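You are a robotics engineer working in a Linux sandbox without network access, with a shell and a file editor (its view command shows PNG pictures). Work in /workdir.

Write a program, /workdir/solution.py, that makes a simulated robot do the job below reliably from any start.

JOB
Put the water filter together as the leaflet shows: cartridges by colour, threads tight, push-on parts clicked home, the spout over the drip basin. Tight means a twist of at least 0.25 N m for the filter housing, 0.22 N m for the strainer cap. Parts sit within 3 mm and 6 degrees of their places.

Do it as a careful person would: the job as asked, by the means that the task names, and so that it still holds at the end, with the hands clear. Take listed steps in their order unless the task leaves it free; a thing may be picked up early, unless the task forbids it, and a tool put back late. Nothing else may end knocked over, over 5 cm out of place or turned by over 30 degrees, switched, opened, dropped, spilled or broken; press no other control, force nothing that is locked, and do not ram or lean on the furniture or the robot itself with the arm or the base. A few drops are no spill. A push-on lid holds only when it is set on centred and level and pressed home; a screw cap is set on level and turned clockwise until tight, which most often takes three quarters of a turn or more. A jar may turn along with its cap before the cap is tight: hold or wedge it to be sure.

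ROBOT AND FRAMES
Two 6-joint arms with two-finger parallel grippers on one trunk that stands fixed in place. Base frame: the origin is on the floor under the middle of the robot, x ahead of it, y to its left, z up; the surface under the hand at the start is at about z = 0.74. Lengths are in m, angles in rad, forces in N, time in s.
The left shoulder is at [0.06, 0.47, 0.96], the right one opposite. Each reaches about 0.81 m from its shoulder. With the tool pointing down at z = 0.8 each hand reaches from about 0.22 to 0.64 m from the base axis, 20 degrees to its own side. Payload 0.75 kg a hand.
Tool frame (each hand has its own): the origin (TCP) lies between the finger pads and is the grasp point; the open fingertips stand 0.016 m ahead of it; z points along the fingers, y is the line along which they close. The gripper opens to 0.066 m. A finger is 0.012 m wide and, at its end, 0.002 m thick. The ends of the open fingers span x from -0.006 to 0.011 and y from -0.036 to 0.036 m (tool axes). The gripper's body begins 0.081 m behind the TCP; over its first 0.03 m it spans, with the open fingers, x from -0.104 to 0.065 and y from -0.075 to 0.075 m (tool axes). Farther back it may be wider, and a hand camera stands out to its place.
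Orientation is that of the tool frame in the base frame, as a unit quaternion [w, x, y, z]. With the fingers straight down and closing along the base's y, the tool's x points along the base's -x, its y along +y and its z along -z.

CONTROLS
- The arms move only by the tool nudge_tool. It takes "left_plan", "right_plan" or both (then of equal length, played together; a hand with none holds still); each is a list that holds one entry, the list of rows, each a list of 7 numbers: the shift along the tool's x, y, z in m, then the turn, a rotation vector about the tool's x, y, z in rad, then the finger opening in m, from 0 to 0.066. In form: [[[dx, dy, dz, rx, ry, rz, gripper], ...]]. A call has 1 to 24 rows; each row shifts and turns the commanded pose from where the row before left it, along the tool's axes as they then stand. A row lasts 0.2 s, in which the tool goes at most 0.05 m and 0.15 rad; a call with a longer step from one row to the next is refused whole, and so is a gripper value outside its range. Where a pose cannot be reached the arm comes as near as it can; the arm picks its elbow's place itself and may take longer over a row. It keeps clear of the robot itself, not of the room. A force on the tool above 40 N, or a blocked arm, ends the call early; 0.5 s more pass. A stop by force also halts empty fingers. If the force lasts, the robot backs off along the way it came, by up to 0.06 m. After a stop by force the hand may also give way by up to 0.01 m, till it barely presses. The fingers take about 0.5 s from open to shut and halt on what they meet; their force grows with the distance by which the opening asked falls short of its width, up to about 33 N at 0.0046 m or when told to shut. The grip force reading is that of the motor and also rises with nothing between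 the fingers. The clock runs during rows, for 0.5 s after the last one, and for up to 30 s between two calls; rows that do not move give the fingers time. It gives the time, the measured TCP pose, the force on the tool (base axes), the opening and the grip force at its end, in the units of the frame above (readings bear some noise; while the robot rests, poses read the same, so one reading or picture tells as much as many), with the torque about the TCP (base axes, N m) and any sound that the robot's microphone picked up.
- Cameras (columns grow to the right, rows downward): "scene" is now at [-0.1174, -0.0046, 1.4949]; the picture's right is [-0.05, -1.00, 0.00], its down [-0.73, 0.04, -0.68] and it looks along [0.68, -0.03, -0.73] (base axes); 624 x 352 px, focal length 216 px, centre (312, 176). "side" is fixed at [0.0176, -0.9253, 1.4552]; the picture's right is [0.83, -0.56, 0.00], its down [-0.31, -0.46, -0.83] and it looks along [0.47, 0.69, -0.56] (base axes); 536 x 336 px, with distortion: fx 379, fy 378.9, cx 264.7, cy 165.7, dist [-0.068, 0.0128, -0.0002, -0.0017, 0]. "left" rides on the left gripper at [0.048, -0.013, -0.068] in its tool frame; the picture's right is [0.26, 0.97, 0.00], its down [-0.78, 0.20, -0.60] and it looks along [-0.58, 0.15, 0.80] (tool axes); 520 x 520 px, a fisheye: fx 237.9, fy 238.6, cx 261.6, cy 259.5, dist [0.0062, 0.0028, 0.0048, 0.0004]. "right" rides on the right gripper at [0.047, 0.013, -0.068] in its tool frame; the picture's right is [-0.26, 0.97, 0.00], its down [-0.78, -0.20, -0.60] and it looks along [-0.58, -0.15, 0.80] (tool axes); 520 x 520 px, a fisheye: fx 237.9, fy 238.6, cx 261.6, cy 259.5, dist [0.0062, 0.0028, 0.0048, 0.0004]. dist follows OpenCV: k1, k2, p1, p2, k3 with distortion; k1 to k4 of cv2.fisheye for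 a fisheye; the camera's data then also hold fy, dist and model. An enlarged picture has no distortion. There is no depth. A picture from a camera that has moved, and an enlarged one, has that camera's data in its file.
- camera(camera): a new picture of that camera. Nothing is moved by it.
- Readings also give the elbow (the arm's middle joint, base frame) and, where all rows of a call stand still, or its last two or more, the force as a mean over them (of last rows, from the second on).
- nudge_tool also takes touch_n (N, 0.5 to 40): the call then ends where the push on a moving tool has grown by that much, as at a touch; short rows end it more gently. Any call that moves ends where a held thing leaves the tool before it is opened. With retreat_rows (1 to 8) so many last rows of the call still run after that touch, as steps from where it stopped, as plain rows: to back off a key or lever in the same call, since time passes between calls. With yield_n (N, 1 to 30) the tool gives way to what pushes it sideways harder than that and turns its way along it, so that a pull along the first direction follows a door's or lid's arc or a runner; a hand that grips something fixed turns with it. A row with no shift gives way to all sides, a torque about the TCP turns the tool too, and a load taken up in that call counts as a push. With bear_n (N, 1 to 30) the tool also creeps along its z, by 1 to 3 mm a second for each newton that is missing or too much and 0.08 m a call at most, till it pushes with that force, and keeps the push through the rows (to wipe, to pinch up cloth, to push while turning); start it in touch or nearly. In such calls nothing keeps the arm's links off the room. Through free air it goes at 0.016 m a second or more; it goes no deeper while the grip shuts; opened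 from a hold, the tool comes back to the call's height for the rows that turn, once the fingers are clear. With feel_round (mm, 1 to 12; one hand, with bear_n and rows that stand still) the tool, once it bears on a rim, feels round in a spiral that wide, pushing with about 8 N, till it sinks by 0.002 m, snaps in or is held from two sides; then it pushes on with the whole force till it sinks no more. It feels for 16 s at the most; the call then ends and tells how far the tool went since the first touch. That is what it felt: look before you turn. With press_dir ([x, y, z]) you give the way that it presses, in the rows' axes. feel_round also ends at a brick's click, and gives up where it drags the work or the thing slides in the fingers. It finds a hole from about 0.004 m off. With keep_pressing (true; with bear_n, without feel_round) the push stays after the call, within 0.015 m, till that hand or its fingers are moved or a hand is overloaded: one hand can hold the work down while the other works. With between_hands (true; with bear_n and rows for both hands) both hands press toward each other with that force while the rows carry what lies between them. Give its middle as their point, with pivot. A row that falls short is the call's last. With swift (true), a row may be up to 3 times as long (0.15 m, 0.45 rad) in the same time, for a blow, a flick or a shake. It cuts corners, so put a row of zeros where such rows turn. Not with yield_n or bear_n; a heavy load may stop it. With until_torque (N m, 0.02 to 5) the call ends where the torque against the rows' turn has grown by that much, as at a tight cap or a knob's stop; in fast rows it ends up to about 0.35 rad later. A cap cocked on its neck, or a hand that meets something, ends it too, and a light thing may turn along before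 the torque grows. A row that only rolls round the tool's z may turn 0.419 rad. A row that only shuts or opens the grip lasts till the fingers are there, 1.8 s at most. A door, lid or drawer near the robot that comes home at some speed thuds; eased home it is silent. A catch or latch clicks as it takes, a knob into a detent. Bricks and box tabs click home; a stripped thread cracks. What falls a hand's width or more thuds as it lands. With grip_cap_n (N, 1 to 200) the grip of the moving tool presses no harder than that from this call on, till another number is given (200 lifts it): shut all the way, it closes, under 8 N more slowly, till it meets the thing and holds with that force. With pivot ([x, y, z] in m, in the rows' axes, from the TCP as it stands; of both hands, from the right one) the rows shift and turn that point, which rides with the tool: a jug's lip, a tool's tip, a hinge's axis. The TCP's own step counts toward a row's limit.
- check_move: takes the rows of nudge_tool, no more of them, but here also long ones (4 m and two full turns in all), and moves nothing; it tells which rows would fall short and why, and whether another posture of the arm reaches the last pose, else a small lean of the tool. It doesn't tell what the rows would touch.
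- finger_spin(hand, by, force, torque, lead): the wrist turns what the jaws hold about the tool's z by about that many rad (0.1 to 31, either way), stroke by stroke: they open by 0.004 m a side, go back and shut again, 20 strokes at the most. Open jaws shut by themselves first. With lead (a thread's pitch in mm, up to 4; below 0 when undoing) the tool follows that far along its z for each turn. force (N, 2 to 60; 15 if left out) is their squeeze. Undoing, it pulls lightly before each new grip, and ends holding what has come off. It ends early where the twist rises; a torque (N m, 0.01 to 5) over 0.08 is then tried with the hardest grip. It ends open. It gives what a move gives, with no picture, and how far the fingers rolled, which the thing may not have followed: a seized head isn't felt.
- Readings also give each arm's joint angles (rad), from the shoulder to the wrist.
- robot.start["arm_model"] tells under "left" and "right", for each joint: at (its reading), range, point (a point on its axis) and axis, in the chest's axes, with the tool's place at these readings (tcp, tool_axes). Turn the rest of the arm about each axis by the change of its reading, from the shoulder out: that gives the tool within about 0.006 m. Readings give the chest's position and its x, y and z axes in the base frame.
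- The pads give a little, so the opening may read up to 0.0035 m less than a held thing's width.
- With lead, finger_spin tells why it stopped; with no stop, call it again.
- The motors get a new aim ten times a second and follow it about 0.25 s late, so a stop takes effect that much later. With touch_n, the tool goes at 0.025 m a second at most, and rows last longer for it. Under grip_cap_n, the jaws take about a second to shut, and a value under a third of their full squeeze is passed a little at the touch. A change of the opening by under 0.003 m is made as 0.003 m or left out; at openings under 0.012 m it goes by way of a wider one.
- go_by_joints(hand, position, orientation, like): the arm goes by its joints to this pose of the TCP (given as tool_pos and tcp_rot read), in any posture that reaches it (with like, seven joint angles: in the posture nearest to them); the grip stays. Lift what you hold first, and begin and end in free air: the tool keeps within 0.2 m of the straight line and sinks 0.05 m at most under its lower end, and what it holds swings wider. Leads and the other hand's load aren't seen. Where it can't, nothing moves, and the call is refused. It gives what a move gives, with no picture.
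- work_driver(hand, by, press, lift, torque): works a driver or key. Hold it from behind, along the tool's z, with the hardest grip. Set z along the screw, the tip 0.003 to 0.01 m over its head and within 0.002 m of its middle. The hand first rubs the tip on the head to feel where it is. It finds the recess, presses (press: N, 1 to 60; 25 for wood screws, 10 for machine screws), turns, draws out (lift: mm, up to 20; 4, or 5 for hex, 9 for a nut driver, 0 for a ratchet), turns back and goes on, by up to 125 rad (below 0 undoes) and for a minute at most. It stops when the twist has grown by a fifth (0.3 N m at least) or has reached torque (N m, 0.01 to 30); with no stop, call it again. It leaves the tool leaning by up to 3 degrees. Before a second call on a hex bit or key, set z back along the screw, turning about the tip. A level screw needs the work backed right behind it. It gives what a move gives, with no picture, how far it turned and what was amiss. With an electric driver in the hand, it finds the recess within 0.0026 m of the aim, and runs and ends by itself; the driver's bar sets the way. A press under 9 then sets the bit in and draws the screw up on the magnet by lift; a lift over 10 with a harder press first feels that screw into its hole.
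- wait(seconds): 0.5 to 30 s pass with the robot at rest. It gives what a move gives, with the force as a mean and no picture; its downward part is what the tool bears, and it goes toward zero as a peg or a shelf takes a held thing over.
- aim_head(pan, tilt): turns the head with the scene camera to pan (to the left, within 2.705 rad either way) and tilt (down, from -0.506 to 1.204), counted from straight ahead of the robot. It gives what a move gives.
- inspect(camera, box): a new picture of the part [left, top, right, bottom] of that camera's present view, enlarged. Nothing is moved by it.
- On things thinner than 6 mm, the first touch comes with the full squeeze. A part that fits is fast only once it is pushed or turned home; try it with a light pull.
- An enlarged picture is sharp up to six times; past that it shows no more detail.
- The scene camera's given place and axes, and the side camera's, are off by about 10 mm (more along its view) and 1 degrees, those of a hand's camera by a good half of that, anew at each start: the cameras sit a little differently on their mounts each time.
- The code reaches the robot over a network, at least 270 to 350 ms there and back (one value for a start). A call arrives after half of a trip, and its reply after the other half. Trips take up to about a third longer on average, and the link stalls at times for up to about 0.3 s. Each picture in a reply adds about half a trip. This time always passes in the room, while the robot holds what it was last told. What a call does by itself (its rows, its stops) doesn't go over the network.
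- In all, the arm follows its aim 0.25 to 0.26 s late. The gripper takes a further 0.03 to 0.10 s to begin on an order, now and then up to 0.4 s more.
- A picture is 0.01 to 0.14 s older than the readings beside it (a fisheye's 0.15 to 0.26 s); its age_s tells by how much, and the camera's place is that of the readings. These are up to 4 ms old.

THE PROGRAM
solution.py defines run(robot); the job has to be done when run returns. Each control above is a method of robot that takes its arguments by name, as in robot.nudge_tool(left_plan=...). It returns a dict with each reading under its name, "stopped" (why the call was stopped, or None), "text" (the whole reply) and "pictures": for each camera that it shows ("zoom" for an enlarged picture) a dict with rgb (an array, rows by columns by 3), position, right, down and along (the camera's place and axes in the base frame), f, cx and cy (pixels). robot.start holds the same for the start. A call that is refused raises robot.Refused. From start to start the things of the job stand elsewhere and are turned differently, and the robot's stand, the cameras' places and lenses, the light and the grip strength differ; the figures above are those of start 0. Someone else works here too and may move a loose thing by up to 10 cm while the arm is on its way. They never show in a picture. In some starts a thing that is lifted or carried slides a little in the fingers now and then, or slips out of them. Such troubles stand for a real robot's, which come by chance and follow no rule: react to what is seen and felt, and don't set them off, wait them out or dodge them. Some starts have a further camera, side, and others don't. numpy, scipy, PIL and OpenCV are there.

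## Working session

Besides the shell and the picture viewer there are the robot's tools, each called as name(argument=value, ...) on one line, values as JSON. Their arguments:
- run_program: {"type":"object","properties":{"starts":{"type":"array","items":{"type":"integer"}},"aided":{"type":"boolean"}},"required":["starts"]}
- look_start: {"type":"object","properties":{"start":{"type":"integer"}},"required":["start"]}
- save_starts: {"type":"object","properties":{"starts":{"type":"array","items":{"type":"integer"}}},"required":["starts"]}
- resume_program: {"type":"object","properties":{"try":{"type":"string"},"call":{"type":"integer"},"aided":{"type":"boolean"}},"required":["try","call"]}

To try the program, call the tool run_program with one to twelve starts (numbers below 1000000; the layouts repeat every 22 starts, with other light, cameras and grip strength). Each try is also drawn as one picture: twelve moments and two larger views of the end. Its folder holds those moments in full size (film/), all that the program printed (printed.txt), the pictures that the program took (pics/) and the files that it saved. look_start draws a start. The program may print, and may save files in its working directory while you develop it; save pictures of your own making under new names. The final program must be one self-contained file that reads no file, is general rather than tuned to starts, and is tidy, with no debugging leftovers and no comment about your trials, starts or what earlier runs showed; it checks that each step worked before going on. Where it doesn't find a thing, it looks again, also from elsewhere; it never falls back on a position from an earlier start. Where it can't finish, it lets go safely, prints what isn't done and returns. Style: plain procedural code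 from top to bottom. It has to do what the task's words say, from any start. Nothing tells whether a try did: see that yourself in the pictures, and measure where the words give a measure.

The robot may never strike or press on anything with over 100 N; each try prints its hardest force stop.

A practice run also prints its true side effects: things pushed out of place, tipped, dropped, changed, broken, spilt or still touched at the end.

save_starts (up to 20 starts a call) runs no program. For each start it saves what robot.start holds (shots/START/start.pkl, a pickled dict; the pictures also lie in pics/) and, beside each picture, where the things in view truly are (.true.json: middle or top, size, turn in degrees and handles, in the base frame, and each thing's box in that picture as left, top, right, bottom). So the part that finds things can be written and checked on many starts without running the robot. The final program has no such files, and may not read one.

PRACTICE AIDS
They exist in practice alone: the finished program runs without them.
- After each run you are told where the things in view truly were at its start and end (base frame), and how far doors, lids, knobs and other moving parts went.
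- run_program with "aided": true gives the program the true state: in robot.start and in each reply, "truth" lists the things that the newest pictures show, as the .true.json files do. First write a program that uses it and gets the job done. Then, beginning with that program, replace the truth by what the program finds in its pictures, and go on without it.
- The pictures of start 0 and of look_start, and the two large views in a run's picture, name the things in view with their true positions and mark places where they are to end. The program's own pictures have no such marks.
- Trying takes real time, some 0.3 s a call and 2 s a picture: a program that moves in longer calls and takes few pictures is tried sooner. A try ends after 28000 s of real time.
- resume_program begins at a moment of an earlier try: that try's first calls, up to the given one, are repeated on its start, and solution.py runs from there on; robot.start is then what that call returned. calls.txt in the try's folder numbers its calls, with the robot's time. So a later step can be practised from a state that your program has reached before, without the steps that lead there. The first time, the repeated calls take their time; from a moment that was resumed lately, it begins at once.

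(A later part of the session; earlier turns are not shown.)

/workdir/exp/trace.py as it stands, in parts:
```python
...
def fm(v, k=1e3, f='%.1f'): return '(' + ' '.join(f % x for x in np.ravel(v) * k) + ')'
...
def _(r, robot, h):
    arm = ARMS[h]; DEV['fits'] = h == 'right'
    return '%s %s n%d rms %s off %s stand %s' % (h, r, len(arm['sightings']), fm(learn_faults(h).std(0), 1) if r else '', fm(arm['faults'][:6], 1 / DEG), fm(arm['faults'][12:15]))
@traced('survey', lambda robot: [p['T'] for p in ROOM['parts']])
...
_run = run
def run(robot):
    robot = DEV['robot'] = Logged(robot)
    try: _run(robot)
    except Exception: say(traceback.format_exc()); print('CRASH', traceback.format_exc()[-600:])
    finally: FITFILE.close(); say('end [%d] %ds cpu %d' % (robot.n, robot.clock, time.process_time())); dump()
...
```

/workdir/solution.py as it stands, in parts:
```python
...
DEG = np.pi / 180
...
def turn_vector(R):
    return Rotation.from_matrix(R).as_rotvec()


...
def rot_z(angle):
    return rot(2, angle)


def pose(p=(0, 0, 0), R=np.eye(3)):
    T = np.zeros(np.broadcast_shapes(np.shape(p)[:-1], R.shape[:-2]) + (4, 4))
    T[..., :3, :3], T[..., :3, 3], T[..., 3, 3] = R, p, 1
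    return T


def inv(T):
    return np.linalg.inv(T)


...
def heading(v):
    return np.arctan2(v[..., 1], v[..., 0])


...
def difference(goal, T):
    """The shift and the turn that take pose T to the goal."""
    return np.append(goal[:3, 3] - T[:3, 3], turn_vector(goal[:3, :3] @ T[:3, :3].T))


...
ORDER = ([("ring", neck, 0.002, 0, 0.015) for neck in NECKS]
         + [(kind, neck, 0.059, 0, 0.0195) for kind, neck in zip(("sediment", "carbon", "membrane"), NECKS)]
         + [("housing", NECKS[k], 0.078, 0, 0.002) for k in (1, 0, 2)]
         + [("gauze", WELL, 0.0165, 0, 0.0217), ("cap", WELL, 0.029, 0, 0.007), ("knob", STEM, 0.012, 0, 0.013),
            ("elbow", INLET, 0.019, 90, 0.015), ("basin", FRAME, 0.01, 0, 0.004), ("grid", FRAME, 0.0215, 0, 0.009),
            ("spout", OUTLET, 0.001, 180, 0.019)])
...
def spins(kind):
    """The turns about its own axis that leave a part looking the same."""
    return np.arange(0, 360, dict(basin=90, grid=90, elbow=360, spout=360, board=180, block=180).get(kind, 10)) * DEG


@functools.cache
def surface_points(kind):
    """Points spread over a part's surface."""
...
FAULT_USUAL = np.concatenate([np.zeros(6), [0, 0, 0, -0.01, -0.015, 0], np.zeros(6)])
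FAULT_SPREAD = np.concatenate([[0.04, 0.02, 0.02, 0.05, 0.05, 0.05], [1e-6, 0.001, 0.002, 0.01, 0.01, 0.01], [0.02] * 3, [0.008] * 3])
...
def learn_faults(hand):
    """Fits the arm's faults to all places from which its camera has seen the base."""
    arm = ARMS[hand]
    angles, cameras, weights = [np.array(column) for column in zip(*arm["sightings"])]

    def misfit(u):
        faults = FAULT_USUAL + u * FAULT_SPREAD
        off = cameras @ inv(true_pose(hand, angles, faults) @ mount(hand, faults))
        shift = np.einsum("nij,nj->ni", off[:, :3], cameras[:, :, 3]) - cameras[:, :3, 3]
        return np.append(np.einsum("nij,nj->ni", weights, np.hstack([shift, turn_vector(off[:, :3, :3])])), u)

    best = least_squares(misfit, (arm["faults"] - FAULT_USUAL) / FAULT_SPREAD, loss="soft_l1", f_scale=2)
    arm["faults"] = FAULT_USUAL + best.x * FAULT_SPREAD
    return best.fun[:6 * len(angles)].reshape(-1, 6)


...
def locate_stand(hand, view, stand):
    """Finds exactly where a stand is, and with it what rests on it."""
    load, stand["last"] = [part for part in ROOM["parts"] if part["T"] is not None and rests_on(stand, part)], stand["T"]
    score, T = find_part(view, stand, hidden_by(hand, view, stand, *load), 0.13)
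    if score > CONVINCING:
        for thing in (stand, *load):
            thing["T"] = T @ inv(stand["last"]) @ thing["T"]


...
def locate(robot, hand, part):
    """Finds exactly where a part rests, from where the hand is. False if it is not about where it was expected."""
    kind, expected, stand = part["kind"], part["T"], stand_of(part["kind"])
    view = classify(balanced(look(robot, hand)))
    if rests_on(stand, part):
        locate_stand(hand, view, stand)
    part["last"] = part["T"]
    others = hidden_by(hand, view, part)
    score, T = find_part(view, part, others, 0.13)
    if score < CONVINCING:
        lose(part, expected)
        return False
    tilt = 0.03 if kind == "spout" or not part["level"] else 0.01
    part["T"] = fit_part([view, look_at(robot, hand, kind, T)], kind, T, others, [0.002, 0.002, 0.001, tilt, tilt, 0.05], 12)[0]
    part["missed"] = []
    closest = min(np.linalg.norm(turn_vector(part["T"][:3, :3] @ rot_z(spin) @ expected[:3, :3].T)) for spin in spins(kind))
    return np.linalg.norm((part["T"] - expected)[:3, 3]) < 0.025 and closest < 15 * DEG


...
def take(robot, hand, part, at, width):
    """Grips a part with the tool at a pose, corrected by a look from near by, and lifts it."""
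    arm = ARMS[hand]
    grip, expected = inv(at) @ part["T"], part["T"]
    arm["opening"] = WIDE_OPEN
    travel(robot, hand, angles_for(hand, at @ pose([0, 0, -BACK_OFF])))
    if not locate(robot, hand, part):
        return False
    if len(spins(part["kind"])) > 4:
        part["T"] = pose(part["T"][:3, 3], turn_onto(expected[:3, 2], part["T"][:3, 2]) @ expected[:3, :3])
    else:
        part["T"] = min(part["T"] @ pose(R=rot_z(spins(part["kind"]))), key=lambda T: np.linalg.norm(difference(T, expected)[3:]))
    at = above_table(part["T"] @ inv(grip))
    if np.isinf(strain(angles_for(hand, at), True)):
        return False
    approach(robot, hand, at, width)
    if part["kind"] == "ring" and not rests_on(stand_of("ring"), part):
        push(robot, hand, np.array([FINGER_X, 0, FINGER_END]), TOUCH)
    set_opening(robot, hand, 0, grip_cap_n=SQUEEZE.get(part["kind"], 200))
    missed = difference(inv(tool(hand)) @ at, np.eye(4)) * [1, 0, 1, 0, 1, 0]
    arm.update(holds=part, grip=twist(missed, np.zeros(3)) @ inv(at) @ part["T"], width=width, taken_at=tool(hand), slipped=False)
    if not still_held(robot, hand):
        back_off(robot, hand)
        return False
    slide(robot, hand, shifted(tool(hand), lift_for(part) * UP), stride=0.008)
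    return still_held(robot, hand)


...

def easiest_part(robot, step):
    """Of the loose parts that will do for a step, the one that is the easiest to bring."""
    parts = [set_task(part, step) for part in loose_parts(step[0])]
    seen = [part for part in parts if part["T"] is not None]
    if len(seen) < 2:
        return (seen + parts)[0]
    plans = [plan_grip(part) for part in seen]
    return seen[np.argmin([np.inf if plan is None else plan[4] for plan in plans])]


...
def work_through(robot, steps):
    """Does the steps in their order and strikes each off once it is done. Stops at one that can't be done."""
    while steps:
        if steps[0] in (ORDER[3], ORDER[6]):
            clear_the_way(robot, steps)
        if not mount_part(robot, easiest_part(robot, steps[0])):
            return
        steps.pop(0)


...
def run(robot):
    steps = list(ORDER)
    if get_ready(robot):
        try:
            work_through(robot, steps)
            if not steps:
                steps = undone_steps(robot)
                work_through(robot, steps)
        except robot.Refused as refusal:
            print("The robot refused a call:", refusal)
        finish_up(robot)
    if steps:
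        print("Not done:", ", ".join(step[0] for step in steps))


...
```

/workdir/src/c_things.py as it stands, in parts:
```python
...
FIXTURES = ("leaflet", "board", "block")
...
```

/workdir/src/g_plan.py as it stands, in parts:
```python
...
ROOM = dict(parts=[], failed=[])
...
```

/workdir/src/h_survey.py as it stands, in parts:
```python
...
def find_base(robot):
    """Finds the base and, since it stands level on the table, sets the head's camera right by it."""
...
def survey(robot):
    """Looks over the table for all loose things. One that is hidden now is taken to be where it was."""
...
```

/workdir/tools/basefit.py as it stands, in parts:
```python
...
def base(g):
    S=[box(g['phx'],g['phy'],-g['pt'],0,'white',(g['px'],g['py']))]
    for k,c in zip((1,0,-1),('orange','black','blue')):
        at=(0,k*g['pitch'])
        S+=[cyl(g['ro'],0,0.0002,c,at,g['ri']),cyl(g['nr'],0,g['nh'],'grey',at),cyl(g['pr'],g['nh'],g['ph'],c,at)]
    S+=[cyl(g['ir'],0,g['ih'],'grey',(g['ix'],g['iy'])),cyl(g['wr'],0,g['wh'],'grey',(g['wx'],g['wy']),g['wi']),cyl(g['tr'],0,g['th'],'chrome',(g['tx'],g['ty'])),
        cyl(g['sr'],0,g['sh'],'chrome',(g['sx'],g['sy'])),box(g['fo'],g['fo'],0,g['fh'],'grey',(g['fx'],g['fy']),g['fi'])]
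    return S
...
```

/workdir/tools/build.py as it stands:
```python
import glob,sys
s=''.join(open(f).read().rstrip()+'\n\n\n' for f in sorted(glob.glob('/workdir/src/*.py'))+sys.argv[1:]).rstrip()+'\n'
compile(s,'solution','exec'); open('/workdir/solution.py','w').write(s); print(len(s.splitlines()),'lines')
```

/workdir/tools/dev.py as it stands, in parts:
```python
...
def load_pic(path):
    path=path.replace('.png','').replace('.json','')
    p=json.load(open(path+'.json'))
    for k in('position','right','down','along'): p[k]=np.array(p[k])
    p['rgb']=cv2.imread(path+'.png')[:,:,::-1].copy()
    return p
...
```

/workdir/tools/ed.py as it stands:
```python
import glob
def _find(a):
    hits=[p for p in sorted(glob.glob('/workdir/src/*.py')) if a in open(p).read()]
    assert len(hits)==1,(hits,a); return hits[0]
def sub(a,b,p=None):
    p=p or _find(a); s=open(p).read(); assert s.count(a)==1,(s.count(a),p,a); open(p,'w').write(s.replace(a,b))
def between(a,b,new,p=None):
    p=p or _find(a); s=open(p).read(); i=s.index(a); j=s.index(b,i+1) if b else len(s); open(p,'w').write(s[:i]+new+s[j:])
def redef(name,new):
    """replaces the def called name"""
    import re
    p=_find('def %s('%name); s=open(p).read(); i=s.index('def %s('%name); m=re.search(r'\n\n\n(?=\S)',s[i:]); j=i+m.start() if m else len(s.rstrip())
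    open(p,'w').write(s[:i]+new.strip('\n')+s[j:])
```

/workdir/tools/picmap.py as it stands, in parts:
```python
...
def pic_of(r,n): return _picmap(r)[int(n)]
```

```bash
cd /workdir; cat > /tmp/e.py <<'EOF'
exec(open('/workdir/tools/ed.py').read())
sub('''@functools.cache
def surface_points(kind):''','''def spun_like(kind, T, like):
    """Of the poses in which a thing looks the same as at T, the one that is turned most like another."""
    return min(T @ pose(R=rot_z(spins(kind))), key=lambda spun: np.linalg.norm(difference(spun, like)[3:]))


@functools.cache
def surface_points(kind):''')
sub('''            thing["T"] = T @ inv(stand["last"]) @ thing["T"]''','''            thing["T"] = spun_like(stand["kind"], T, stand["last"]) @ inv(stand["last"]) @ thing["T"]''')
sub('''    closest = min(np.linalg.norm(turn_vector(part["T"][:3, :3] @ rot_z(spin) @ expected[:3, :3].T)) for spin in spins(kind))
    return np.linalg.norm((part["T"] - expected)[:3, 3]) < 0.025 and closest < 15 * DEG''','''    off = difference(spun_like(kind, part["T"], expected), expected)
    return np.linalg.norm(off[:3]) < 0.025 and np.linalg.norm(off[3:]) < 15 * DEG''')
sub('''        part["T"] = min(part["T"] @ pose(R=rot_z(spins(part["kind"]))), key=lambda T: np.linalg.norm(difference(T, expected)[3:]))''','''        part["T"] = spun_like(part["kind"], part["T"], expected)''')
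EOF
python3 /tmp/e.py; python3 tools/build.py; python3 - <<'EOF'
exec(open('/workdir/tools/dev.py').read())
T=pose([1,2,3],rot_z(179*DEG)); print(heading(spun_like('board',T,pose())[:3,0])/DEG, heading(spun_like('spout',T,pose())[:3,0])/DEG, heading(spun_like('grid',T,pose(R=rot_z(1.4)))[:3,0])/DEG)
EOF
python3 -m pyflakes solution.py 2>&1 | head; awk 'length>140' solution.py | wc -l; grep -n "truth\|open(\|pickle\|print(" solution.py; head -12 solution.py
```

```text
2366 lines
-1.0000000000000029 179.0 89.0
python3.13: No module named pyflakes
0
2363:            print("The robot refused a call:", refusal)
2366:        print("Not done:", ", ".join(step[0] for step in steps))
import functools
import itertools

import cv2
import numpy as np
from scipy.ndimage import distance_transform_edt
from scipy.optimize import least_squares
from scipy.spatial.transform import Rotation

# ---------------------------------------------------------------- poses

DEG = np.pi / 180
```

```bash
cd /workdir; python3 - <<'EOF'
import ast,re,collections
s=open('solution.py').read(); t=ast.parse(s)
loads=collections.Counter(n.id for n in ast.walk(t) if isinstance(n,ast.Name) and isinstance(n.ctx,ast.Load))
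defs=[n.name for n in t.body if isinstance(n,ast.FunctionDef)]
glob=[n.id for b in t.body if not isinstance(b,ast.FunctionDef) for n in ast.walk(b) if isinstance(n,ast.Name) and isinstance(n.ctx,ast.Store)]
print('unused',[d for d in defs+glob if not loads[d]])
print('dupes',[d for d,c in collections.Counter(defs).items() if c>1])
for f in t.body:
    if isinstance(f,ast.FunctionDef):
        st={n.id for n in ast.walk(f) if isinstance(n,ast.Name) and isinstance(n.ctx,ast.Store)}|{a.arg for a in f.args.args}
        ld={n.id for n in ast.walk(f) if isinstance(n,ast.Name) and isinstance(n.ctx,ast.Load)}
        if st-ld-{'_'}: print(f.name,st-ld-{'_'})
print('nodoc',[f.name for f in t.body if isinstance(f,ast.FunctionDef) and not ast.get_docstring(f) and f.end_lineno-f.lineno>8])
EOF
grep -n "return share$" -B8 src/h_survey.py | head -5; grep -n "learn_faults" src/*.py
```

```text
unused ['run']
dupes []
easiest_part {'robot'}
nodoc ['run']
47-    """Finds how the camera sits on the hand from where it shows the fingertips."""
48-    arm = ARMS[hand]
49-    merged = dict(views[0], T=arm["told_mount"], image=np.mean([view["image"] for view in views], 0))
50-    backdrop = [box(3, 3, 0.3, 0.4, "white")]
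51-    guesses = [pose(0.005 * merged["T"][:3, :3] @ shift) for shift in itertools.product((-2, -1, 0, 1, 2), (-2, -1, 0, 1, 2), (-1, 1))]
src/e_arm.py:82:def learn_faults(hand):
src/h_survey.py:73:    learn_faults(hand)
```

```bash
cd /workdir; cat > /tmp/e.py <<'EOF'
exec(open('/workdir/tools/ed.py').read())
sub('def easiest_part(robot, step):','def easiest_part(step):')
sub('easiest_part(robot, steps[0])','easiest_part(steps[0])')
sub('''    arm["faults"] = FAULT_USUAL + best.x * FAULT_SPREAD
    return best.fun[:6 * len(angles)].reshape(-1, 6)
''','''    arm["faults"] = FAULT_USUAL + best.x * FAULT_SPREAD
''')
sub('''import functools
import itertools
''','''"""Puts the water filter together in the leaflet's order.

Every thing is a model made of cylinders and boxes, which is found in the pictures by its colours and then laid on their edges.
The cameras and the arms are first set right by looking at the filter's base. Then each part is taken, regripped on the table
if need be, lowered on to its seat, screwed or pressed home, and checked.
"""

import functools
import itertools
''')
sub('''        except robot.Refused as refusal:
            print("The robot refused a call:", refusal)
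''','''        except (robot.Refused, ValueError) as trouble:
            print("A move could not be made:", trouble)
''')
sub('''def run(robot):
    steps = list(ORDER)''','''def run(robot):
    """Does the job, or as much of it as it can, and tells what is left."""
    steps = list(ORDER)''')
sub("""'%s %s n%d rms %s off %s stand %s' % (h, r, len(arm['sightings']), fm(learn_faults(h).std(0), 1) if r else '', ""","""'%s %s n%d off %s stand %s' % (h, r, len(arm['sightings']), """,'/workdir/exp/trace.py')
EOF
python3 /tmp/e.py; python3 tools/build.py; tar czf src_032.tgz src; tail -22 solution.py
```

```text
2373 lines
    for part in parts:
        part["on"] = False
    survey(robot)
    for part in parts:
        part["on"] = np.linalg.norm((part["T"] - seat_of(part))[:3, 3]) < 0.008
    return [step for step in ORDER if loose_parts(step[0])]


def run(robot):
    """Does the job, or as much of it as it can, and tells what is left."""
    steps = list(ORDER)
    if get_ready(robot):
        try:
            work_through(robot, steps)
            if not steps:
                steps = undone_steps(robot)
                work_through(robot, steps)
        except (robot.Refused, ValueError) as trouble:
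            print("A move could not be made:", trouble)
        finish_up(robot)
    if steps:
        print("Not done:", ", ".join(step[0] for step in steps))
```

run_program(starts=[177,181,182,184,185,188,189,190,191,194,195,197], aided=false)

```text
start 177: the program did not end by itself; ended at 16 s after 13 calls; force stops 0; side effects: none; picture: runs/032_start177/film.png
truly, at the start (base frame, m): seal ring middle [0.459, -0.308, 0.759], turned -89.0 degrees; sediment cartridge middle [0.624, 0.27, 0.784], turned 176.0 degrees; seal ring middle [0.46, -0.386, 0.759], turned -89.0 degrees; carbon cartridge middle [0.519, 0.363, 0.784], turned 113.0 degrees; seal ring middle [0.461, -0.464, 0.759], turned -89.0 degrees; membrane cartridge middle [0.549, 0.167, 0.784], turned -169.0 degrees; gauze strainer middle [0.558, 0.26, 0.756], turned 71.0 degrees; drip basin middle [0.588, -0.352, 0.75], turned -87.0 degrees; drip grid middle [0.267, -0.248, 0.75], turned 167.0 degrees; filter housing middle [0.282, 0.119, 0.769], turned 99.0 degrees; filter housing middle [0.714, 0.446, 0.769], turned -141.0 degrees; filter housing middle [0.271, 0.303, 0.769], turned -76.0 degrees; strainer cap middle [0.309, -0.012, 0.754], turned -65.0 degrees; inlet elbow middle [0.677, 0.178, 0.75], turned 99.0 degrees; tap knob middle [0.57, -0.464, 0.751], turned 28.0 degrees; swan-neck spout middle [0.705, -0.397, 0.835], turned -15.0 degrees
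truly, at the end (base frame, m): seal ring middle [0.459, -0.308, 0.759], turned -89.0 degrees; sediment cartridge middle [0.624, 0.27, 0.784], turned 176.0 degrees; seal ring middle [0.46, -0.386, 0.759], turned -89.0 degrees; carbon cartridge middle [0.519, 0.363, 0.784], turned 113.0 degrees; seal ring middle [0.461, -0.464, 0.759], turned -89.0 degrees; membrane cartridge middle [0.549, 0.167, 0.784], turned -169.0 degrees; gauze strainer middle [0.558, 0.26, 0.756], turned 71.0 degrees; drip basin middle [0.588, -0.352, 0.75], turned -87.0 degrees; drip grid middle [0.267, -0.248, 0.75], turned 167.0 degrees; filter housing middle [0.282, 0.119, 0.769], turned 99.0 degrees; filter housing middle [0.714, 0.446, 0.769], turned -141.0 degrees; filter housing middle [0.271, 0.303, 0.769], turned -76.0 degrees; strainer cap middle [0.309, -0.012, 0.754], turned -65.0 degrees; inlet elbow middle [0.677, 0.178, 0.75], turned 99.0 degrees; tap knob middle [0.57, -0.464, 0.751], turned 28.0 degrees; swan-neck spout middle [0.705, -0.397, 0.835], turned -15.0 degrees

start 181: the program ran to its end; ended at 2130 s after 1024 calls; force stops 0; side effects: none; picture: runs/032_start181/film.png
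truly, at the start (base frame, m): seal ring middle [0.484, -0.216, 0.759], turned -91.0 degrees; sediment cartridge middle [0.527, 0.419, 0.784], turned -171.0 degrees; seal ring middle [0.483, -0.294, 0.759], turned -91.0 degrees; carbon cartridge middle [0.443, 0.507, 0.784], turned -8.0 degrees; seal ring middle [0.482, -0.372, 0.759], turned -91.0 degrees; membrane cartridge middle [0.448, 0.289, 0.784], turned 113.0 degrees; gauze strainer middle [0.304, 0.447, 0.756], turned 135.0 degrees; drip basin middle [0.582, -0.228, 0.75], turned -68.0 degrees; drip grid middle [0.711, -0.419, 0.75], turned 13.0 degrees; filter housing middle [0.762, 0.335, 0.769], turned -169.0 degrees; filter housing middle [0.34, 0.313, 0.769], turned -85.0 degrees; filter housing middle [0.628, 0.387, 0.769], turned -117.0 degrees; strainer cap middle [0.353, 0.105, 0.754], turned 105.0 degrees; inlet elbow middle [0.75, 0.524, 0.75], turned 130.0 degrees; tap knob middle [0.372, -0.177, 0.751], turned -134.0 degrees; swan-neck spout middle [0.676, -0.296, 0.835], turned 0.0 degrees
truly, at the end (base frame, m): seal ring middle [0.561, -0.004, 0.776], turned 162.0 degrees; sediment cartridge middle [0.561, 0.164, 0.833], turned 169.0 degrees; seal ring middle [0.561, 0.079, 0.776], turned 74.0 degrees; carbon cartridge middle [0.561, 0.079, 0.833], turned -7.0 degrees; seal ring middle [0.563, 0.163, 0.776], turned -43.0 degrees; membrane cartridge middle [0.56, -0.005, 0.833], turned 30.0 degrees; drip basin middle [0.49, -0.099, 0.784], turned -91.0 degrees; drip grid middle [0.49, -0.099, 0.795], turned 0.0 degrees; filter housing middle [0.561, 0.079, 0.843], turned 124.0 degrees; filter housing middle [0.561, -0.006, 0.843], turned 122.0 degrees; filter housing middle [0.562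, 0.164, 0.843], turned 73.0 degrees; strainer cap middle [0.476, 0.105, 0.797], turned 70.0 degrees; inlet elbow middle [0.476, 0.19, 0.792], turned -90.0 degrees; tap knob middle [0.475, -0.005, 0.785], turned -86.0 degrees; swan-neck spout middle [0.538, -0.1, 0.855], turned -91.0 degrees

start 182: the program ran to its end; ended at 2080 s after 998 calls; force stops 0; side effects: none; picture: runs/032_start182/film.png
truly, at the start (base frame, m): seal ring middle [0.473, -0.275, 0.759], turned -91.0 degrees; sediment cartridge middle [0.549, 0.289, 0.784], turned 108.0 degrees; seal ring middle [0.471, -0.353, 0.759], turned -91.0 degrees; carbon cartridge middle [0.532, 0.364, 0.784], turned -103.0 degrees; seal ring middle [0.47, -0.431, 0.759], turned -91.0 degrees; membrane cartridge middle [0.629, 0.214, 0.784], turned 50.0 degrees; gauze strainer middle [0.606, 0.365, 0.756], turned 164.0 degrees; drip basin middle [0.57, -0.332, 0.75], turned 144.0 degrees; drip grid middle [0.294, -0.163, 0.75], turned -165.0 degrees; filter housing middle [0.42, 0.311, 0.769], turned -92.0 degrees; filter housing middle [0.785, 0.453, 0.769], turned 114.0 degrees; filter housing middle [0.528, 0.509, 0.769], turned -114.0 degrees; strainer cap middle [0.39, 0.05, 0.754], turned 36.0 degrees; inlet elbow middle [0.646, 0.308, 0.75], turned -107.0 degrees; tap knob middle [0.305, -0.301, 0.751], turned 117.0 degrees; swan-neck spout middle [0.677, -0.288, 0.835], turned -2.0 degrees
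truly, at the end (base frame, m): seal ring middle [0.578, 0.03, 0.776], turned -28.0 degrees; sediment cartridge middle [0.586, 0.116, 0.833], turned 105.0 degrees; seal ring middle [0.585, 0.115, 0.776], turned -43.0 degrees; carbon cartridge middle [0.579, 0.031, 0.833], turned -97.0 degrees; seal ring middle [0.572, -0.054, 0.776], turned -21.0 degrees; membrane cartridge middle [0.572, -0.053, 0.833], turned -34.0 degrees; gauze strainer middle [0.495, 0.063, 0.79], turned 139.0 degrees; drip basin middle [0.495, -0.142, 0.784], turned 85.0 degrees; drip grid middle [0.495, -0.141, 0.795], turned 85.0 degrees; filter housing middle [0.579, 0.031, 0.843], turned 119.0 degrees; filter housing middle [0.571, -0.054, 0.843], turned -172.0 degrees; filter housing middle [0.586, 0.116, 0.843], turned 128.0 degrees; strainer cap middle [0.495, 0.063, 0.799], turned 154.0 degrees; inlet elbow middle [0.502, 0.148, 0.792], turned -94.0 degrees; tap knob middle [0.486, -0.046, 0.785], turned 94.0 degrees; swan-neck spout middle [0.542, -0.148, 0.855], turned -93.0 degrees

start 184: the program ran to its end; ended at 2568 s after 1231 calls; force stops 0; side effects: none; picture: runs/032_start184/film.png
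truly, at the start (base frame, m): seal ring middle [0.438, -0.31, 0.759], turned -114.0 degrees; sediment cartridge middle [0.574, 0.299, 0.784], turned -91.0 degrees; seal ring middle [0.406, -0.381, 0.759], turned -114.0 degrees; carbon cartridge middle [0.463, 0.459, 0.784], turned 112.0 degrees; seal ring middle [0.374, -0.452, 0.759], turned -114.0 degrees; membrane cartridge middle [0.575, 0.241, 0.784], turned 107.0 degrees; gauze strainer middle [0.336, 0.219, 0.756], turned -169.0 degrees; drip basin middle [0.556, -0.279, 0.75], turned -82.0 degrees; drip grid middle [0.755, -0.499, 0.75], turned 84.0 degrees; filter housing middle [0.667, 0.164, 0.769], turned 89.0 degrees; filter housing middle [0.653, 0.478, 0.769], turned 127.0 degrees; filter housing middle [0.557, 0.404, 0.769], turned -61.0 degrees; strainer cap middle [0.505, 0.235, 0.754], turned 78.0 degrees; inlet elbow middle [0.394, 0.331, 0.75], turned -79.0 degrees; tap knob middle [0.292, -0.059, 0.751], turned -2.0 degrees; swan-neck spout middle [0.67, -0.359, 0.835], turned 4.0 degrees
truly, at the end (base frame, m): seal ring middle [0.563, 0.032, 0.776], turned -41.0 degrees; sediment cartridge middle [0.563, 0.116, 0.833], turned -71.0 degrees; seal ring middle [0.562, -0.053, 0.776], turned -39.0 degrees; carbon cartridge middle [0.562, 0.03, 0.833], turned 122.0 degrees; seal ring middle [0.561, 0.116, 0.776], turned -52.0 degrees; membrane cartridge middle [0.561, -0.054, 0.833], turned -179.0 degrees; gauze strainer middle [0.476, 0.056, 0.79], turned 141.0 degrees; drip basin middle [0.492, -0.148, 0.784], turned -90.0 degrees; drip grid middle [0.493, -0.147, 0.795], turned 90.0 degrees; filter housing middle [0.562, 0.116, 0.843], turned -170.0 degrees; filter housing middle [0.562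, 0.031, 0.843], turned 153.0 degrees; filter housing middle [0.561, -0.054, 0.843], turned -131.0 degrees; strainer cap middle [0.476, 0.056, 0.797], turned 66.0 degrees; inlet elbow middle [0.477, 0.141, 0.792], turned -91.0 degrees; tap knob middle [0.475, -0.054, 0.785], turned -12.0 degrees; swan-neck spout middle [0.539, -0.148, 0.855], turned -91.0 degrees

start 185: the program ran to its end; ended at 2029 s after 927 calls; force stops 0; side effects: none; picture: runs/032_start185/film.png
truly, at the start (base frame, m): seal ring middle [0.36, -0.286, 0.759], turned -76.0 degrees; sediment cartridge middle [0.546, 0.216, 0.784], turned 145.0 degrees; seal ring middle [0.379, -0.362, 0.759], turned -76.0 degrees; carbon cartridge middle [0.545, 0.31, 0.784], turned 92.0 degrees; seal ring middle [0.397, -0.437, 0.759], turned -76.0 degrees; membrane cartridge middle [0.662, 0.115, 0.784], turned 101.0 degrees; gauze strainer middle [0.397, 0.172, 0.756], turned -114.0 degrees; drip basin middle [0.549, -0.318, 0.75], turned -114.0 degrees; drip grid middle [0.565, -0.457, 0.75], turned 171.0 degrees; filter housing middle [0.71, 0.332, 0.769], turned 72.0 degrees; filter housing middle [0.579, 0.546, 0.769], turned 89.0 degrees; filter housing middle [0.475, 0.419, 0.769], turned -1.0 degrees; strainer cap middle [0.395, -0.024, 0.754], turned -168.0 degrees; inlet elbow middle [0.487, 0.309, 0.75], turned -143.0 degrees; tap knob middle [0.351, -0.092, 0.751], turned 21.0 degrees; swan-neck spout middle [0.679, -0.368, 0.835], turned -10.0 degrees
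truly, at the end (base frame, m): seal ring middle [0.569, 0.029, 0.776], turned -8.0 degrees; sediment cartridge middle [0.57, 0.114, 0.833], turned 133.0 degrees; seal ring middle [0.566, -0.056, 0.776], turned -13.0 degrees; carbon cartridge middle [0.568, 0.029, 0.833], turned 38.0 degrees; seal ring middle [0.571, 0.113, 0.776], turned 5.0 degrees; membrane cartridge middle [0.565, -0.056, 0.833], turned 151.0 degrees; gauze strainer middle [0.483, 0.056, 0.79], turned -117.0 degrees; drip basin middle [0.494, -0.149, 0.784], turned 178.0 degrees; drip grid middle [0.494, -0.148, 0.795], turned 88.0 degrees; filter housing middle [0.565, -0.056, 0.843], turned -100.0 degrees; filter housing middle [0.568, 0.029, 0.843], turned 170.0 degrees; filter housing middle [0.57, 0.114, 0.843], turned 171.0 degrees; strainer cap middle [0.483, 0.056, 0.797], turned -162.0 degrees; inlet elbow middle [0.485, 0.141, 0.792], turned -90.0 degrees; tap knob middle [0.479, -0.054, 0.785], turned 17.0 degrees; swan-neck spout middle [0.541, -0.151, 0.855], turned -92.0 degrees

start 188: the program did not end by itself; ended at 18 s after 13 calls; force stops 0; side effects: none; picture: runs/032_start188/film.png
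truly, at the start (base frame, m): seal ring middle [0.384, -0.27, 0.759], turned -119.0 degrees; sediment cartridge middle [0.675, 0.343, 0.784], turned -99.0 degrees; seal ring middle [0.346, -0.338, 0.759], turned -119.0 degrees; carbon cartridge middle [0.756, 0.307, 0.784], turned -161.0 degrees; seal ring middle [0.308, -0.406, 0.759], turned -119.0 degrees; membrane cartridge middle [0.587, 0.218, 0.784], turned -103.0 degrees; gauze strainer middle [0.399, 0.244, 0.756], turned 22.0 degrees; drip basin middle [0.618, -0.373, 0.75], turned -123.0 degrees; drip grid middle [0.736, -0.467, 0.75], turned 85.0 degrees; filter housing middle [0.607, 0.318, 0.769], turned 88.0 degrees; filter housing middle [0.342, 0.383, 0.769], turned -143.0 degrees; filter housing middle [0.647, 0.473, 0.769], turned 130.0 degrees; strainer cap middle [0.504, 0.255, 0.754], turned 177.0 degrees; inlet elbow middle [0.51, 0.382, 0.75], turned -40.0 degrees; tap knob middle [0.384, -0.132, 0.751], turned 100.0 degrees; swan-neck spout middle [0.751, -0.314, 0.835], turned -23.0 degrees
truly, at the end (base frame, m): seal ring middle [0.384, -0.27, 0.759], turned -119.0 degrees; sediment cartridge middle [0.675, 0.343, 0.784], turned -99.0 degrees; seal ring middle [0.346, -0.338, 0.759], turned -119.0 degrees; carbon cartridge middle [0.756, 0.307, 0.784], turned -161.0 degrees; seal ring middle [0.308, -0.406, 0.759], turned -119.0 degrees; membrane cartridge middle [0.587, 0.218, 0.784], turned -103.0 degrees; gauze strainer middle [0.399, 0.244, 0.756], turned 22.0 degrees; drip basin middle [0.618, -0.373, 0.75], turned -123.0 degrees; drip grid middle [0.736, -0.467, 0.75], turned 85.0 degrees; filter housing middle [0.607, 0.318, 0.769], turned 88.0 degrees; filter housing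 middle [0.342, 0.383, 0.769], turned -143.0 degrees; filter housing middle [0.647, 0.473, 0.769], turned 130.0 degrees; strainer cap middle [0.504, 0.255, 0.754], turned 177.0 degrees; inlet elbow middle [0.51, 0.382, 0.75], turned -40.0 degrees; tap knob middle [0.384, -0.132, 0.751], turned 100.0 degrees; swan-neck spout middle [0.751, -0.314, 0.835], turned -23.0 degrees

start 189: the program ran to its end; ended at 2156 s after 1018 calls; force stops 0; side effects: none; picture: runs/032_start189/film.png
truly, at the start (base frame, m): seal ring middle [0.475, -0.327, 0.759], turned -90.0 degrees; sediment cartridge middle [0.556, 0.224, 0.784], turned 128.0 degrees; seal ring middle [0.475, -0.405, 0.759], turned -90.0 degrees; carbon cartridge middle [0.568, 0.348, 0.784], turned -41.0 degrees; seal ring middle [0.475, -0.483, 0.759], turned -90.0 degrees; membrane cartridge middle [0.676, 0.04, 0.784], turned -177.0 degrees; gauze strainer middle [0.506, 0.319, 0.756], turned -42.0 degrees; drip basin middle [0.626, -0.553, 0.75], turned 101.0 degrees; drip grid middle [0.289, -0.434, 0.75], turned -113.0 degrees; filter housing middle [0.435, 0.279, 0.769], turned 101.0 degrees; filter housing middle [0.716, 0.185, 0.805], turned -50.0 degrees; filter housing middle [0.679, 0.427, 0.769], turned 142.0 degrees; strainer cap middle [0.483, 0.423, 0.754], turned -136.0 degrees; inlet elbow middle [0.667, 0.323, 0.75], turned 117.0 degrees; tap knob middle [0.327, -0.077, 0.751], turned -28.0 degrees; swan-neck spout middle [0.661, -0.269, 0.835], turned -4.0 degrees
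truly, at the end (base frame, m): seal ring middle [0.561, 0.067, 0.776], turned 2.0 degrees; sediment cartridge middle [0.56, 0.067, 0.833], turned 140.0 degrees; seal ring middle [0.561, -0.019, 0.776], turned -16.0 degrees; carbon cartridge middle [0.56, -0.018, 0.833], turned 58.0 degrees; seal ring middle [0.561, -0.104, 0.776], turned -82.0 degrees; membrane cartridge middle [0.56, -0.103, 0.833], turned 55.0 degrees; gauze strainer middle [0.474, 0.006, 0.79], turned -62.0 degrees; drip basin middle [0.491, -0.198, 0.784], turned 90.0 degrees; drip grid middle [0.492, -0.198, 0.795], turned 180.0 degrees; filter housing middle [0.56, 0.067, 0.843], turned 163.0 degrees; filter housing middle [0.56, -0.018, 0.843], turned -75.0 degrees; filter housing middle [0.56, -0.103, 0.843], turned -167.0 degrees; strainer cap middle [0.474, 0.007, 0.797], turned 136.0 degrees; inlet elbow middle [0.473, 0.092, 0.792], turned -86.0 degrees; tap knob middle [0.474, -0.103, 0.785], turned -7.0 degrees; swan-neck spout middle [0.539, -0.199, 0.855], turned -89.0 degrees

start 190: the program ran to its end; ended at 2041 s after 981 calls; force stops 0; side effects: none; picture: runs/032_start190/film.png
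truly, at the start (base frame, m): seal ring middle [0.39, -0.217, 0.759], turned -115.0 degrees; sediment cartridge middle [0.492, 0.43, 0.784], turned -74.0 degrees; seal ring middle [0.357, -0.287, 0.759], turned -115.0 degrees; carbon cartridge middle [0.628, 0.452, 0.784], turned -82.0 degrees; seal ring middle [0.323, -0.358, 0.759], turned -115.0 degrees; membrane cartridge middle [0.545, 0.299, 0.784], turned -121.0 degrees; gauze strainer middle [0.623, 0.373, 0.756], turned -11.0 degrees; drip basin middle [0.562, -0.334, 0.75], turned 84.0 degrees; drip grid middle [0.51, -0.414, 0.75], turned 106.0 degrees; filter housing middle [0.383, 0.424, 0.769], turned -139.0 degrees; filter housing middle [0.537, 0.553, 0.769], turned -97.0 degrees; filter housing middle [0.72, 0.423, 0.769], turned -63.0 degrees; strainer cap middle [0.402, 0.046, 0.754], turned 112.0 degrees; inlet elbow middle [0.302, 0.061, 0.75], turned -177.0 degrees; tap knob middle [0.747, -0.258, 0.751], turned 45.0 degrees; swan-neck spout middle [0.67, -0.278, 0.835], turned 0.0 degrees
truly, at the end (base frame, m): seal ring middle [0.562, 0.081, 0.776], turned -52.0 degrees; sediment cartridge middle [0.564, 0.165, 0.833], turned -94.0 degrees; seal ring middle [0.563, 0.165, 0.776], turned -41.0 degrees; carbon cartridge middle [0.564, 0.081, 0.833], turned -123.0 degrees; seal ring middle [0.562, -0.005, 0.776], turned 162.0 degrees; membrane cartridge middle [0.563, -0.004, 0.833], turned -71.0 degrees; gauze strainer middle [0.477, 0.106, 0.79], turned -42.0 degrees; drip basin middle [0.493, -0.099, 0.784], turned 90.0 degrees; drip grid middle [0.493, -0.098, 0.795], turned 90.0 degrees; filter housing middle [0.564, 0.165, 0.843], turned -165.0 degrees; filter housing middle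 [0.563, 0.08, 0.843], turned 154.0 degrees; filter housing middle [0.563, -0.005, 0.843], turned -172.0 degrees; strainer cap middle [0.478, 0.106, 0.797], turned 108.0 degrees; inlet elbow middle [0.478, 0.191, 0.792], turned -90.0 degrees; tap knob middle [0.477, -0.004, 0.785], turned 5.0 degrees; swan-neck spout middle [0.54, -0.099, 0.855], turned -91.0 degrees

start 191: the program ran to its end; ended at 1956 s after 897 calls; force stops 0; side effects: none; picture: runs/032_start191/film.png
truly, at the start (base frame, m): seal ring middle [0.487, -0.3, 0.759], turned -92.0 degrees; sediment cartridge middle [0.583, 0.228, 0.784], turned 94.0 degrees; seal ring middle [0.485, -0.378, 0.759], turned -92.0 degrees; carbon cartridge middle [0.454, 0.296, 0.784], turned 167.0 degrees; seal ring middle [0.482, -0.456, 0.759], turned -92.0 degrees; membrane cartridge middle [0.374, 0.208, 0.784], turned -105.0 degrees; gauze strainer middle [0.705, 0.298, 0.756], turned 84.0 degrees; drip basin middle [0.582, -0.31, 0.75], turned -94.0 degrees; drip grid middle [0.367, -0.461, 0.75], turned 42.0 degrees; filter housing middle [0.665, 0.147, 0.769], turned 86.0 degrees; filter housing middle [0.519, 0.482, 0.769], turned 171.0 degrees; filter housing middle [0.812, 0.384, 0.769], turned -176.0 degrees; strainer cap middle [0.586, 0.402, 0.754], turned 48.0 degrees; inlet elbow middle [0.414, 0.42, 0.75], turned 161.0 degrees; tap knob middle [0.66, -0.419, 0.751], turned -115.0 degrees; swan-neck spout middle [0.667, -0.314, 0.835], turned 2.0 degrees
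truly, at the end (base frame, m): seal ring middle [0.562, 0.031, 0.776], turned -8.0 degrees; sediment cartridge middle [0.562, 0.117, 0.833], turned 89.0 degrees; seal ring middle [0.562, -0.053, 0.776], turned -20.0 degrees; carbon cartridge middle [0.561, 0.031, 0.833], turned 106.0 degrees; seal ring middle [0.561, 0.115, 0.776], turned -59.0 degrees; membrane cartridge middle [0.561, -0.053, 0.833], turned -5.0 degrees; gauze strainer middle [0.474, 0.057, 0.79], turned 72.0 degrees; drip basin middle [0.49, -0.148, 0.784], turned -90.0 degrees; drip grid middle [0.491, -0.148, 0.795], turned 90.0 degrees; filter housing middle [0.56, -0.054, 0.843], turned 164.0 degrees; filter housing middle [0.561, 0.116, 0.843], turned 153.0 degrees; filter housing middle [0.561, 0.031, 0.843], turned 174.0 degrees; strainer cap middle [0.475, 0.057, 0.797], turned -14.0 degrees; inlet elbow middle [0.476, 0.142, 0.792], turned -91.0 degrees; tap knob middle [0.474, -0.053, 0.785], turned -72.0 degrees; swan-neck spout middle [0.538, -0.148, 0.855], turned -91.0 degrees

start 194: the program ran to its end; ended at 2479 s after 1131 calls; force stops 1, the hardest at 40 N; side effects: none; picture: runs/032_start194/film.png
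truly, at the start (base frame, m): seal ring middle [0.475, -0.277, 0.759], turned -90.0 degrees; sediment cartridge middle [0.606, 0.383, 0.784], turned -171.0 degrees; seal ring middle [0.475, -0.355, 0.759], turned -90.0 degrees; carbon cartridge middle [0.738, 0.384, 0.784], turned -148.0 degrees; seal ring middle [0.475, -0.433, 0.759], turned -90.0 degrees; membrane cartridge middle [0.565, 0.225, 0.784], turned -90.0 degrees; gauze strainer middle [0.405, 0.136, 0.756], turned -42.0 degrees; drip basin middle [0.606, -0.438, 0.75], turned -83.0 degrees; drip grid middle [0.762, -0.459, 0.75], turned -149.0 degrees; filter housing middle [0.679, 0.251, 0.769], turned -5.0 degrees; filter housing middle [0.499, 0.272, 0.769], turned -69.0 degrees; filter housing middle [0.616, 0.487, 0.769], turned -64.0 degrees; strainer cap middle [0.3, 0.269, 0.754], turned -119.0 degrees; inlet elbow middle [0.36, 0.438, 0.75], turned -147.0 degrees; tap knob middle [0.401, -0.431, 0.751], turned 167.0 degrees; swan-neck spout middle [0.738, -0.34, 0.835], turned -28.0 degrees
truly, at the end (base frame, m): seal ring middle [0.562, 0.03, 0.776], turned 98.0 degrees; sediment cartridge middle [0.562, 0.116, 0.833], turned 160.0 degrees; seal ring middle [0.563, -0.054, 0.776], turned -17.0 degrees; carbon cartridge middle [0.562, 0.031, 0.833], turned -159.0 degrees; seal ring middle [0.562, 0.115, 0.776], turned -19.0 degrees; membrane cartridge middle [0.562, -0.054, 0.833], turned -139.0 degrees; gauze strainer middle [0.476, 0.055, 0.79], turned -42.0 degrees; drip basin middle [0.493, -0.15, 0.784], turned -90.0 degrees; drip grid middle [0.493, -0.15, 0.795], turned 180.0 degrees; filter housing middle [0.562, -0.055, 0.843], turned -104.0 degrees; filter housing middle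 [0.563, 0.115, 0.843], turned 124.0 degrees; filter housing middle [0.562, 0.03, 0.843], turned 124.0 degrees; strainer cap middle [0.476, 0.056, 0.797], turned -72.0 degrees; inlet elbow middle [0.477, 0.141, 0.792], turned -90.0 degrees; tap knob middle [0.476, -0.054, 0.785], turned -82.0 degrees; swan-neck spout middle [0.612, -0.18, 0.854], turned 44.0 degrees
Not done: spout

start 195: the program ran to its end; ended at 1867 s after 911 calls; force stops 0; side effects: none; picture: runs/032_start195/film.png
truly, at the start (base frame, m): seal ring middle [0.389, -0.293, 0.759], turned -115.0 degrees; sediment cartridge middle [0.565, 0.305, 0.784], turned -90.0 degrees; seal ring middle [0.356, -0.364, 0.759], turned -115.0 degrees; carbon cartridge middle [0.495, 0.491, 0.784], turned 149.0 degrees; seal ring middle [0.323, -0.434, 0.759], turned -115.0 degrees; membrane cartridge middle [0.623, 0.257, 0.784], turned 26.0 degrees; gauze strainer middle [0.503, 0.231, 0.756], turned 47.0 degrees; drip basin middle [0.57, -0.333, 0.75], turned -86.0 degrees; drip grid middle [0.496, -0.326, 0.75], turned -180.0 degrees; filter housing middle [0.761, 0.373, 0.769], turned -166.0 degrees; filter housing middle [0.567, 0.384, 0.769], turned 164.0 degrees; filter housing middle [0.285, 0.207, 0.769], turned -37.0 degrees; strainer cap middle [0.422, 0.224, 0.754], turned -5.0 degrees; inlet elbow middle [0.391, 0.316, 0.75], turned 100.0 degrees; tap knob middle [0.636, -0.499, 0.751], turned 180.0 degrees; swan-neck spout middle [0.69, -0.322, 0.835], turned 13.0 degrees
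truly, at the end (base frame, m): seal ring middle [0.565, 0.028, 0.776], turned 157.0 degrees; sediment cartridge middle [0.566, 0.114, 0.833], turned -114.0 degrees; seal ring middle [0.565, 0.114, 0.776], turned -52.0 degrees; carbon cartridge middle [0.565, 0.029, 0.833], turned 148.0 degrees; seal ring middle [0.563, -0.055, 0.776], turned -18.0 degrees; membrane cartridge middle [0.563, -0.056, 0.833], turned 74.0 degrees; gauze strainer middle [0.479, 0.055, 0.79], turned 36.0 degrees; drip basin middle [0.492, -0.149, 0.784], turned -91.0 degrees; drip grid middle [0.492, -0.148, 0.795], turned 89.0 degrees; filter housing middle [0.564, 0.029, 0.843], turned 164.0 degrees; filter housing middle [0.562, -0.056, 0.843], turned 123.0 degrees; filter housing middle [0.565, 0.114, 0.843], turned -168.0 degrees; strainer cap middle [0.478, 0.055, 0.797], turned 17.0 degrees; inlet elbow middle [0.48, 0.14, 0.792], turned -91.0 degrees; tap knob middle [0.476, -0.055, 0.785], turned -132.0 degrees; swan-neck spout middle [0.539, -0.152, 0.855], turned -90.0 degrees

start 197: the program did not end by itself; ended at 17 s after 13 calls; force stops 0; side effects: none; picture: runs/032_start197/film.png
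truly, at the start (base frame, m): seal ring middle [0.475, -0.277, 0.759], turned -90.0 degrees; sediment cartridge middle [0.406, 0.288, 0.784], turned 165.0 degrees; seal ring middle [0.475, -0.355, 0.759], turned -90.0 degrees; carbon cartridge middle [0.521, 0.377, 0.784], turned -89.0 degrees; seal ring middle [0.475, -0.433, 0.759], turned -90.0 degrees; membrane cartridge middle [0.479, 0.268, 0.784], turned 46.0 degrees; gauze strainer middle [0.718, 0.268, 0.756], turned -97.0 degrees; drip basin middle [0.576, -0.345, 0.75], turned -69.0 degrees; drip grid middle [0.511, -0.531, 0.75], turned -178.0 degrees; filter housing middle [0.602, 0.267, 0.769], turned -7.0 degrees; filter housing middle [0.575, 0.46, 0.769], turned -167.0 degrees; filter housing middle [0.336, 0.355, 0.769], turned -92.0 degrees; strainer cap middle [0.325, -0.061, 0.754], turned 117.0 degrees; inlet elbow middle [0.773, 0.407, 0.75], turned -164.0 degrees; tap knob middle [0.393, -0.4, 0.751], turned 95.0 degrees; swan-neck spout middle [0.681, -0.365, 0.835], turned -17.0 degrees
truly, at the end (base frame, m): seal ring middle [0.475, -0.277, 0.759], turned -90.0 degrees; sediment cartridge middle [0.406, 0.288, 0.784], turned 165.0 degrees; seal ring middle [0.475, -0.355, 0.759], turned -90.0 degrees; carbon cartridge middle [0.521, 0.377, 0.784], turned -89.0 degrees; seal ring middle [0.475, -0.433, 0.759], turned -90.0 degrees; membrane cartridge middle [0.479, 0.268, 0.784], turned 46.0 degrees; gauze strainer middle [0.718, 0.268, 0.756], turned -97.0 degrees; drip basin middle [0.576, -0.345, 0.75], turned -69.0 degrees; drip grid middle [0.511, -0.531, 0.75], turned -178.0 degrees; filter housing middle [0.602, 0.267, 0.769], turned -7.0 degrees; filter housing middle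 [0.575, 0.46, 0.769], turned -167.0 degrees; filter housing middle [0.336, 0.355, 0.769], turned -92.0 degrees; strainer cap middle [0.325, -0.061, 0.754], turned 117.0 degrees; inlet elbow middle [0.773, 0.407, 0.75], turned -164.0 degrees; tap knob middle [0.393, -0.4, 0.751], turned 95.0 degrees; swan-neck spout middle [0.681, -0.365, 0.835], turned -17.0 degrees
```

```bash
cd /workdir; for s in 177 188 197; do echo == $s; ls runs/032_start$s; cat runs/032_start$s/printed.txt | tail -20; tail -5 runs/032_start$s/calls.txt | cut -c1-200; done; free -m; nproc; cat /sys/fs/cgroup/memory.max /sys/fs/cgroup/memory.peak /sys/fs/cgroup/memory.events 2>/dev/null; dmesg 2>/dev/null | tail
```

```text
== 177
calls.txt
film
film.png
pics
printed.txt
solution.py
9 13.9 s inspect
10 14.5 s inspect
11 15.1 s inspect
12 15.6 s inspect
13 16.1 s inspect
== 188
calls.txt
film
film.png
pics
printed.txt
solution.py
9 15.4 s inspect
10 16.0 s inspect
11 16.5 s inspect
12 17.0 s inspect
13 17.5 s inspect
== 197
calls.txt
film
film.png
pics
printed.txt
solution.py
9 14.7 s inspect
10 15.2 s inspect
11 15.6 s inspect
12 16.0 s inspect
13 16.4 s inspect
               total        used        free      shared  buff/cache   available
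Mem:            3984         383        3504          13         346        3600
Swap:              0           0           0
2
```

```bash
cd /workdir; cat > tools/memtest.py <<'EOF'
import resource,time,sys,tracemalloc
exec(open('/workdir/tools/dev.py').read())
rss=lambda: resource.getrusage(resource.RUSAGE_SELF).ru_maxrss//1024
print('imported',rss())
r=sys.argv[1]
class R:
    n=5
    def aim_head(s,**k): pass
    def camera(s,**k): s.n+=1; return dict(pictures=dict(scene=load_pic(pic_of(r,s.n))))
    def inspect(s,**k): s.n+=1; return dict(pictures=dict(zoom=load_pic(pic_of(r,s.n))))
robot=R()
tracemalloc.start()
PEAK={}
def wrapf(name):
    f=globals()[name]
    def g(*a,**k):
        c0,p0=tracemalloc.get_traced_memory(); tracemalloc.reset_peak()
        out=f(*a,**k); c1,p1=tracemalloc.get_traced_memory()
        PEAK[name]=max(PEAK.get(name,(0,0)),((p1-c0)>>20,c0>>20)); return out
    globals()[name]=g
for n in 'classify mosaic search verify places_to_search unexplained'.split(): wrapf(n)
t=time.time()
print(find_base(robot),rss())
ROOM["parts"] = [dict(kind=kind, T=None, last=None, on=False, level=True, missed=[]) for kind in (*FIXTURES, *[step[0] for step in ORDER])]
survey(robot)
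print('survey',rss(),round(time.time()-t),PEAK)
for p in ROOM['parts']: print(p['kind'],None if p['T'] is None else np.round(p['T'][:3,3]*1e3).astype(int),end=' ')
EOF
python3 tools/memtest.py 032_177
```

```text
imported 91
True 204
survey 781 130 {'classify': (598, 45), 'search': (2, 204), 'mosaic': (40, 46), 'unexplained': (1, 203), 'verify': (24, 202), 'places_to_search': (9, 202)}
leaflet [728 -74 739] board [ 458 -382  740] block [ 707 -381  739] ring [ 461 -460  758] ring [ 458 -382  758] ring [ 456 -304  759] sediment [615 275 784] carbon [508 367 784] membrane [540 172 784] housing [275 120 767] housing [260 305 768] housing [702 453 769] gauze [548 265 757] cap [303 -10 754] knob [ 569 -458  751] elbow [667 188 751] basin [ 585 -346  750] grid [ 263 -246  751] spout [ 716 -348  754] 
```

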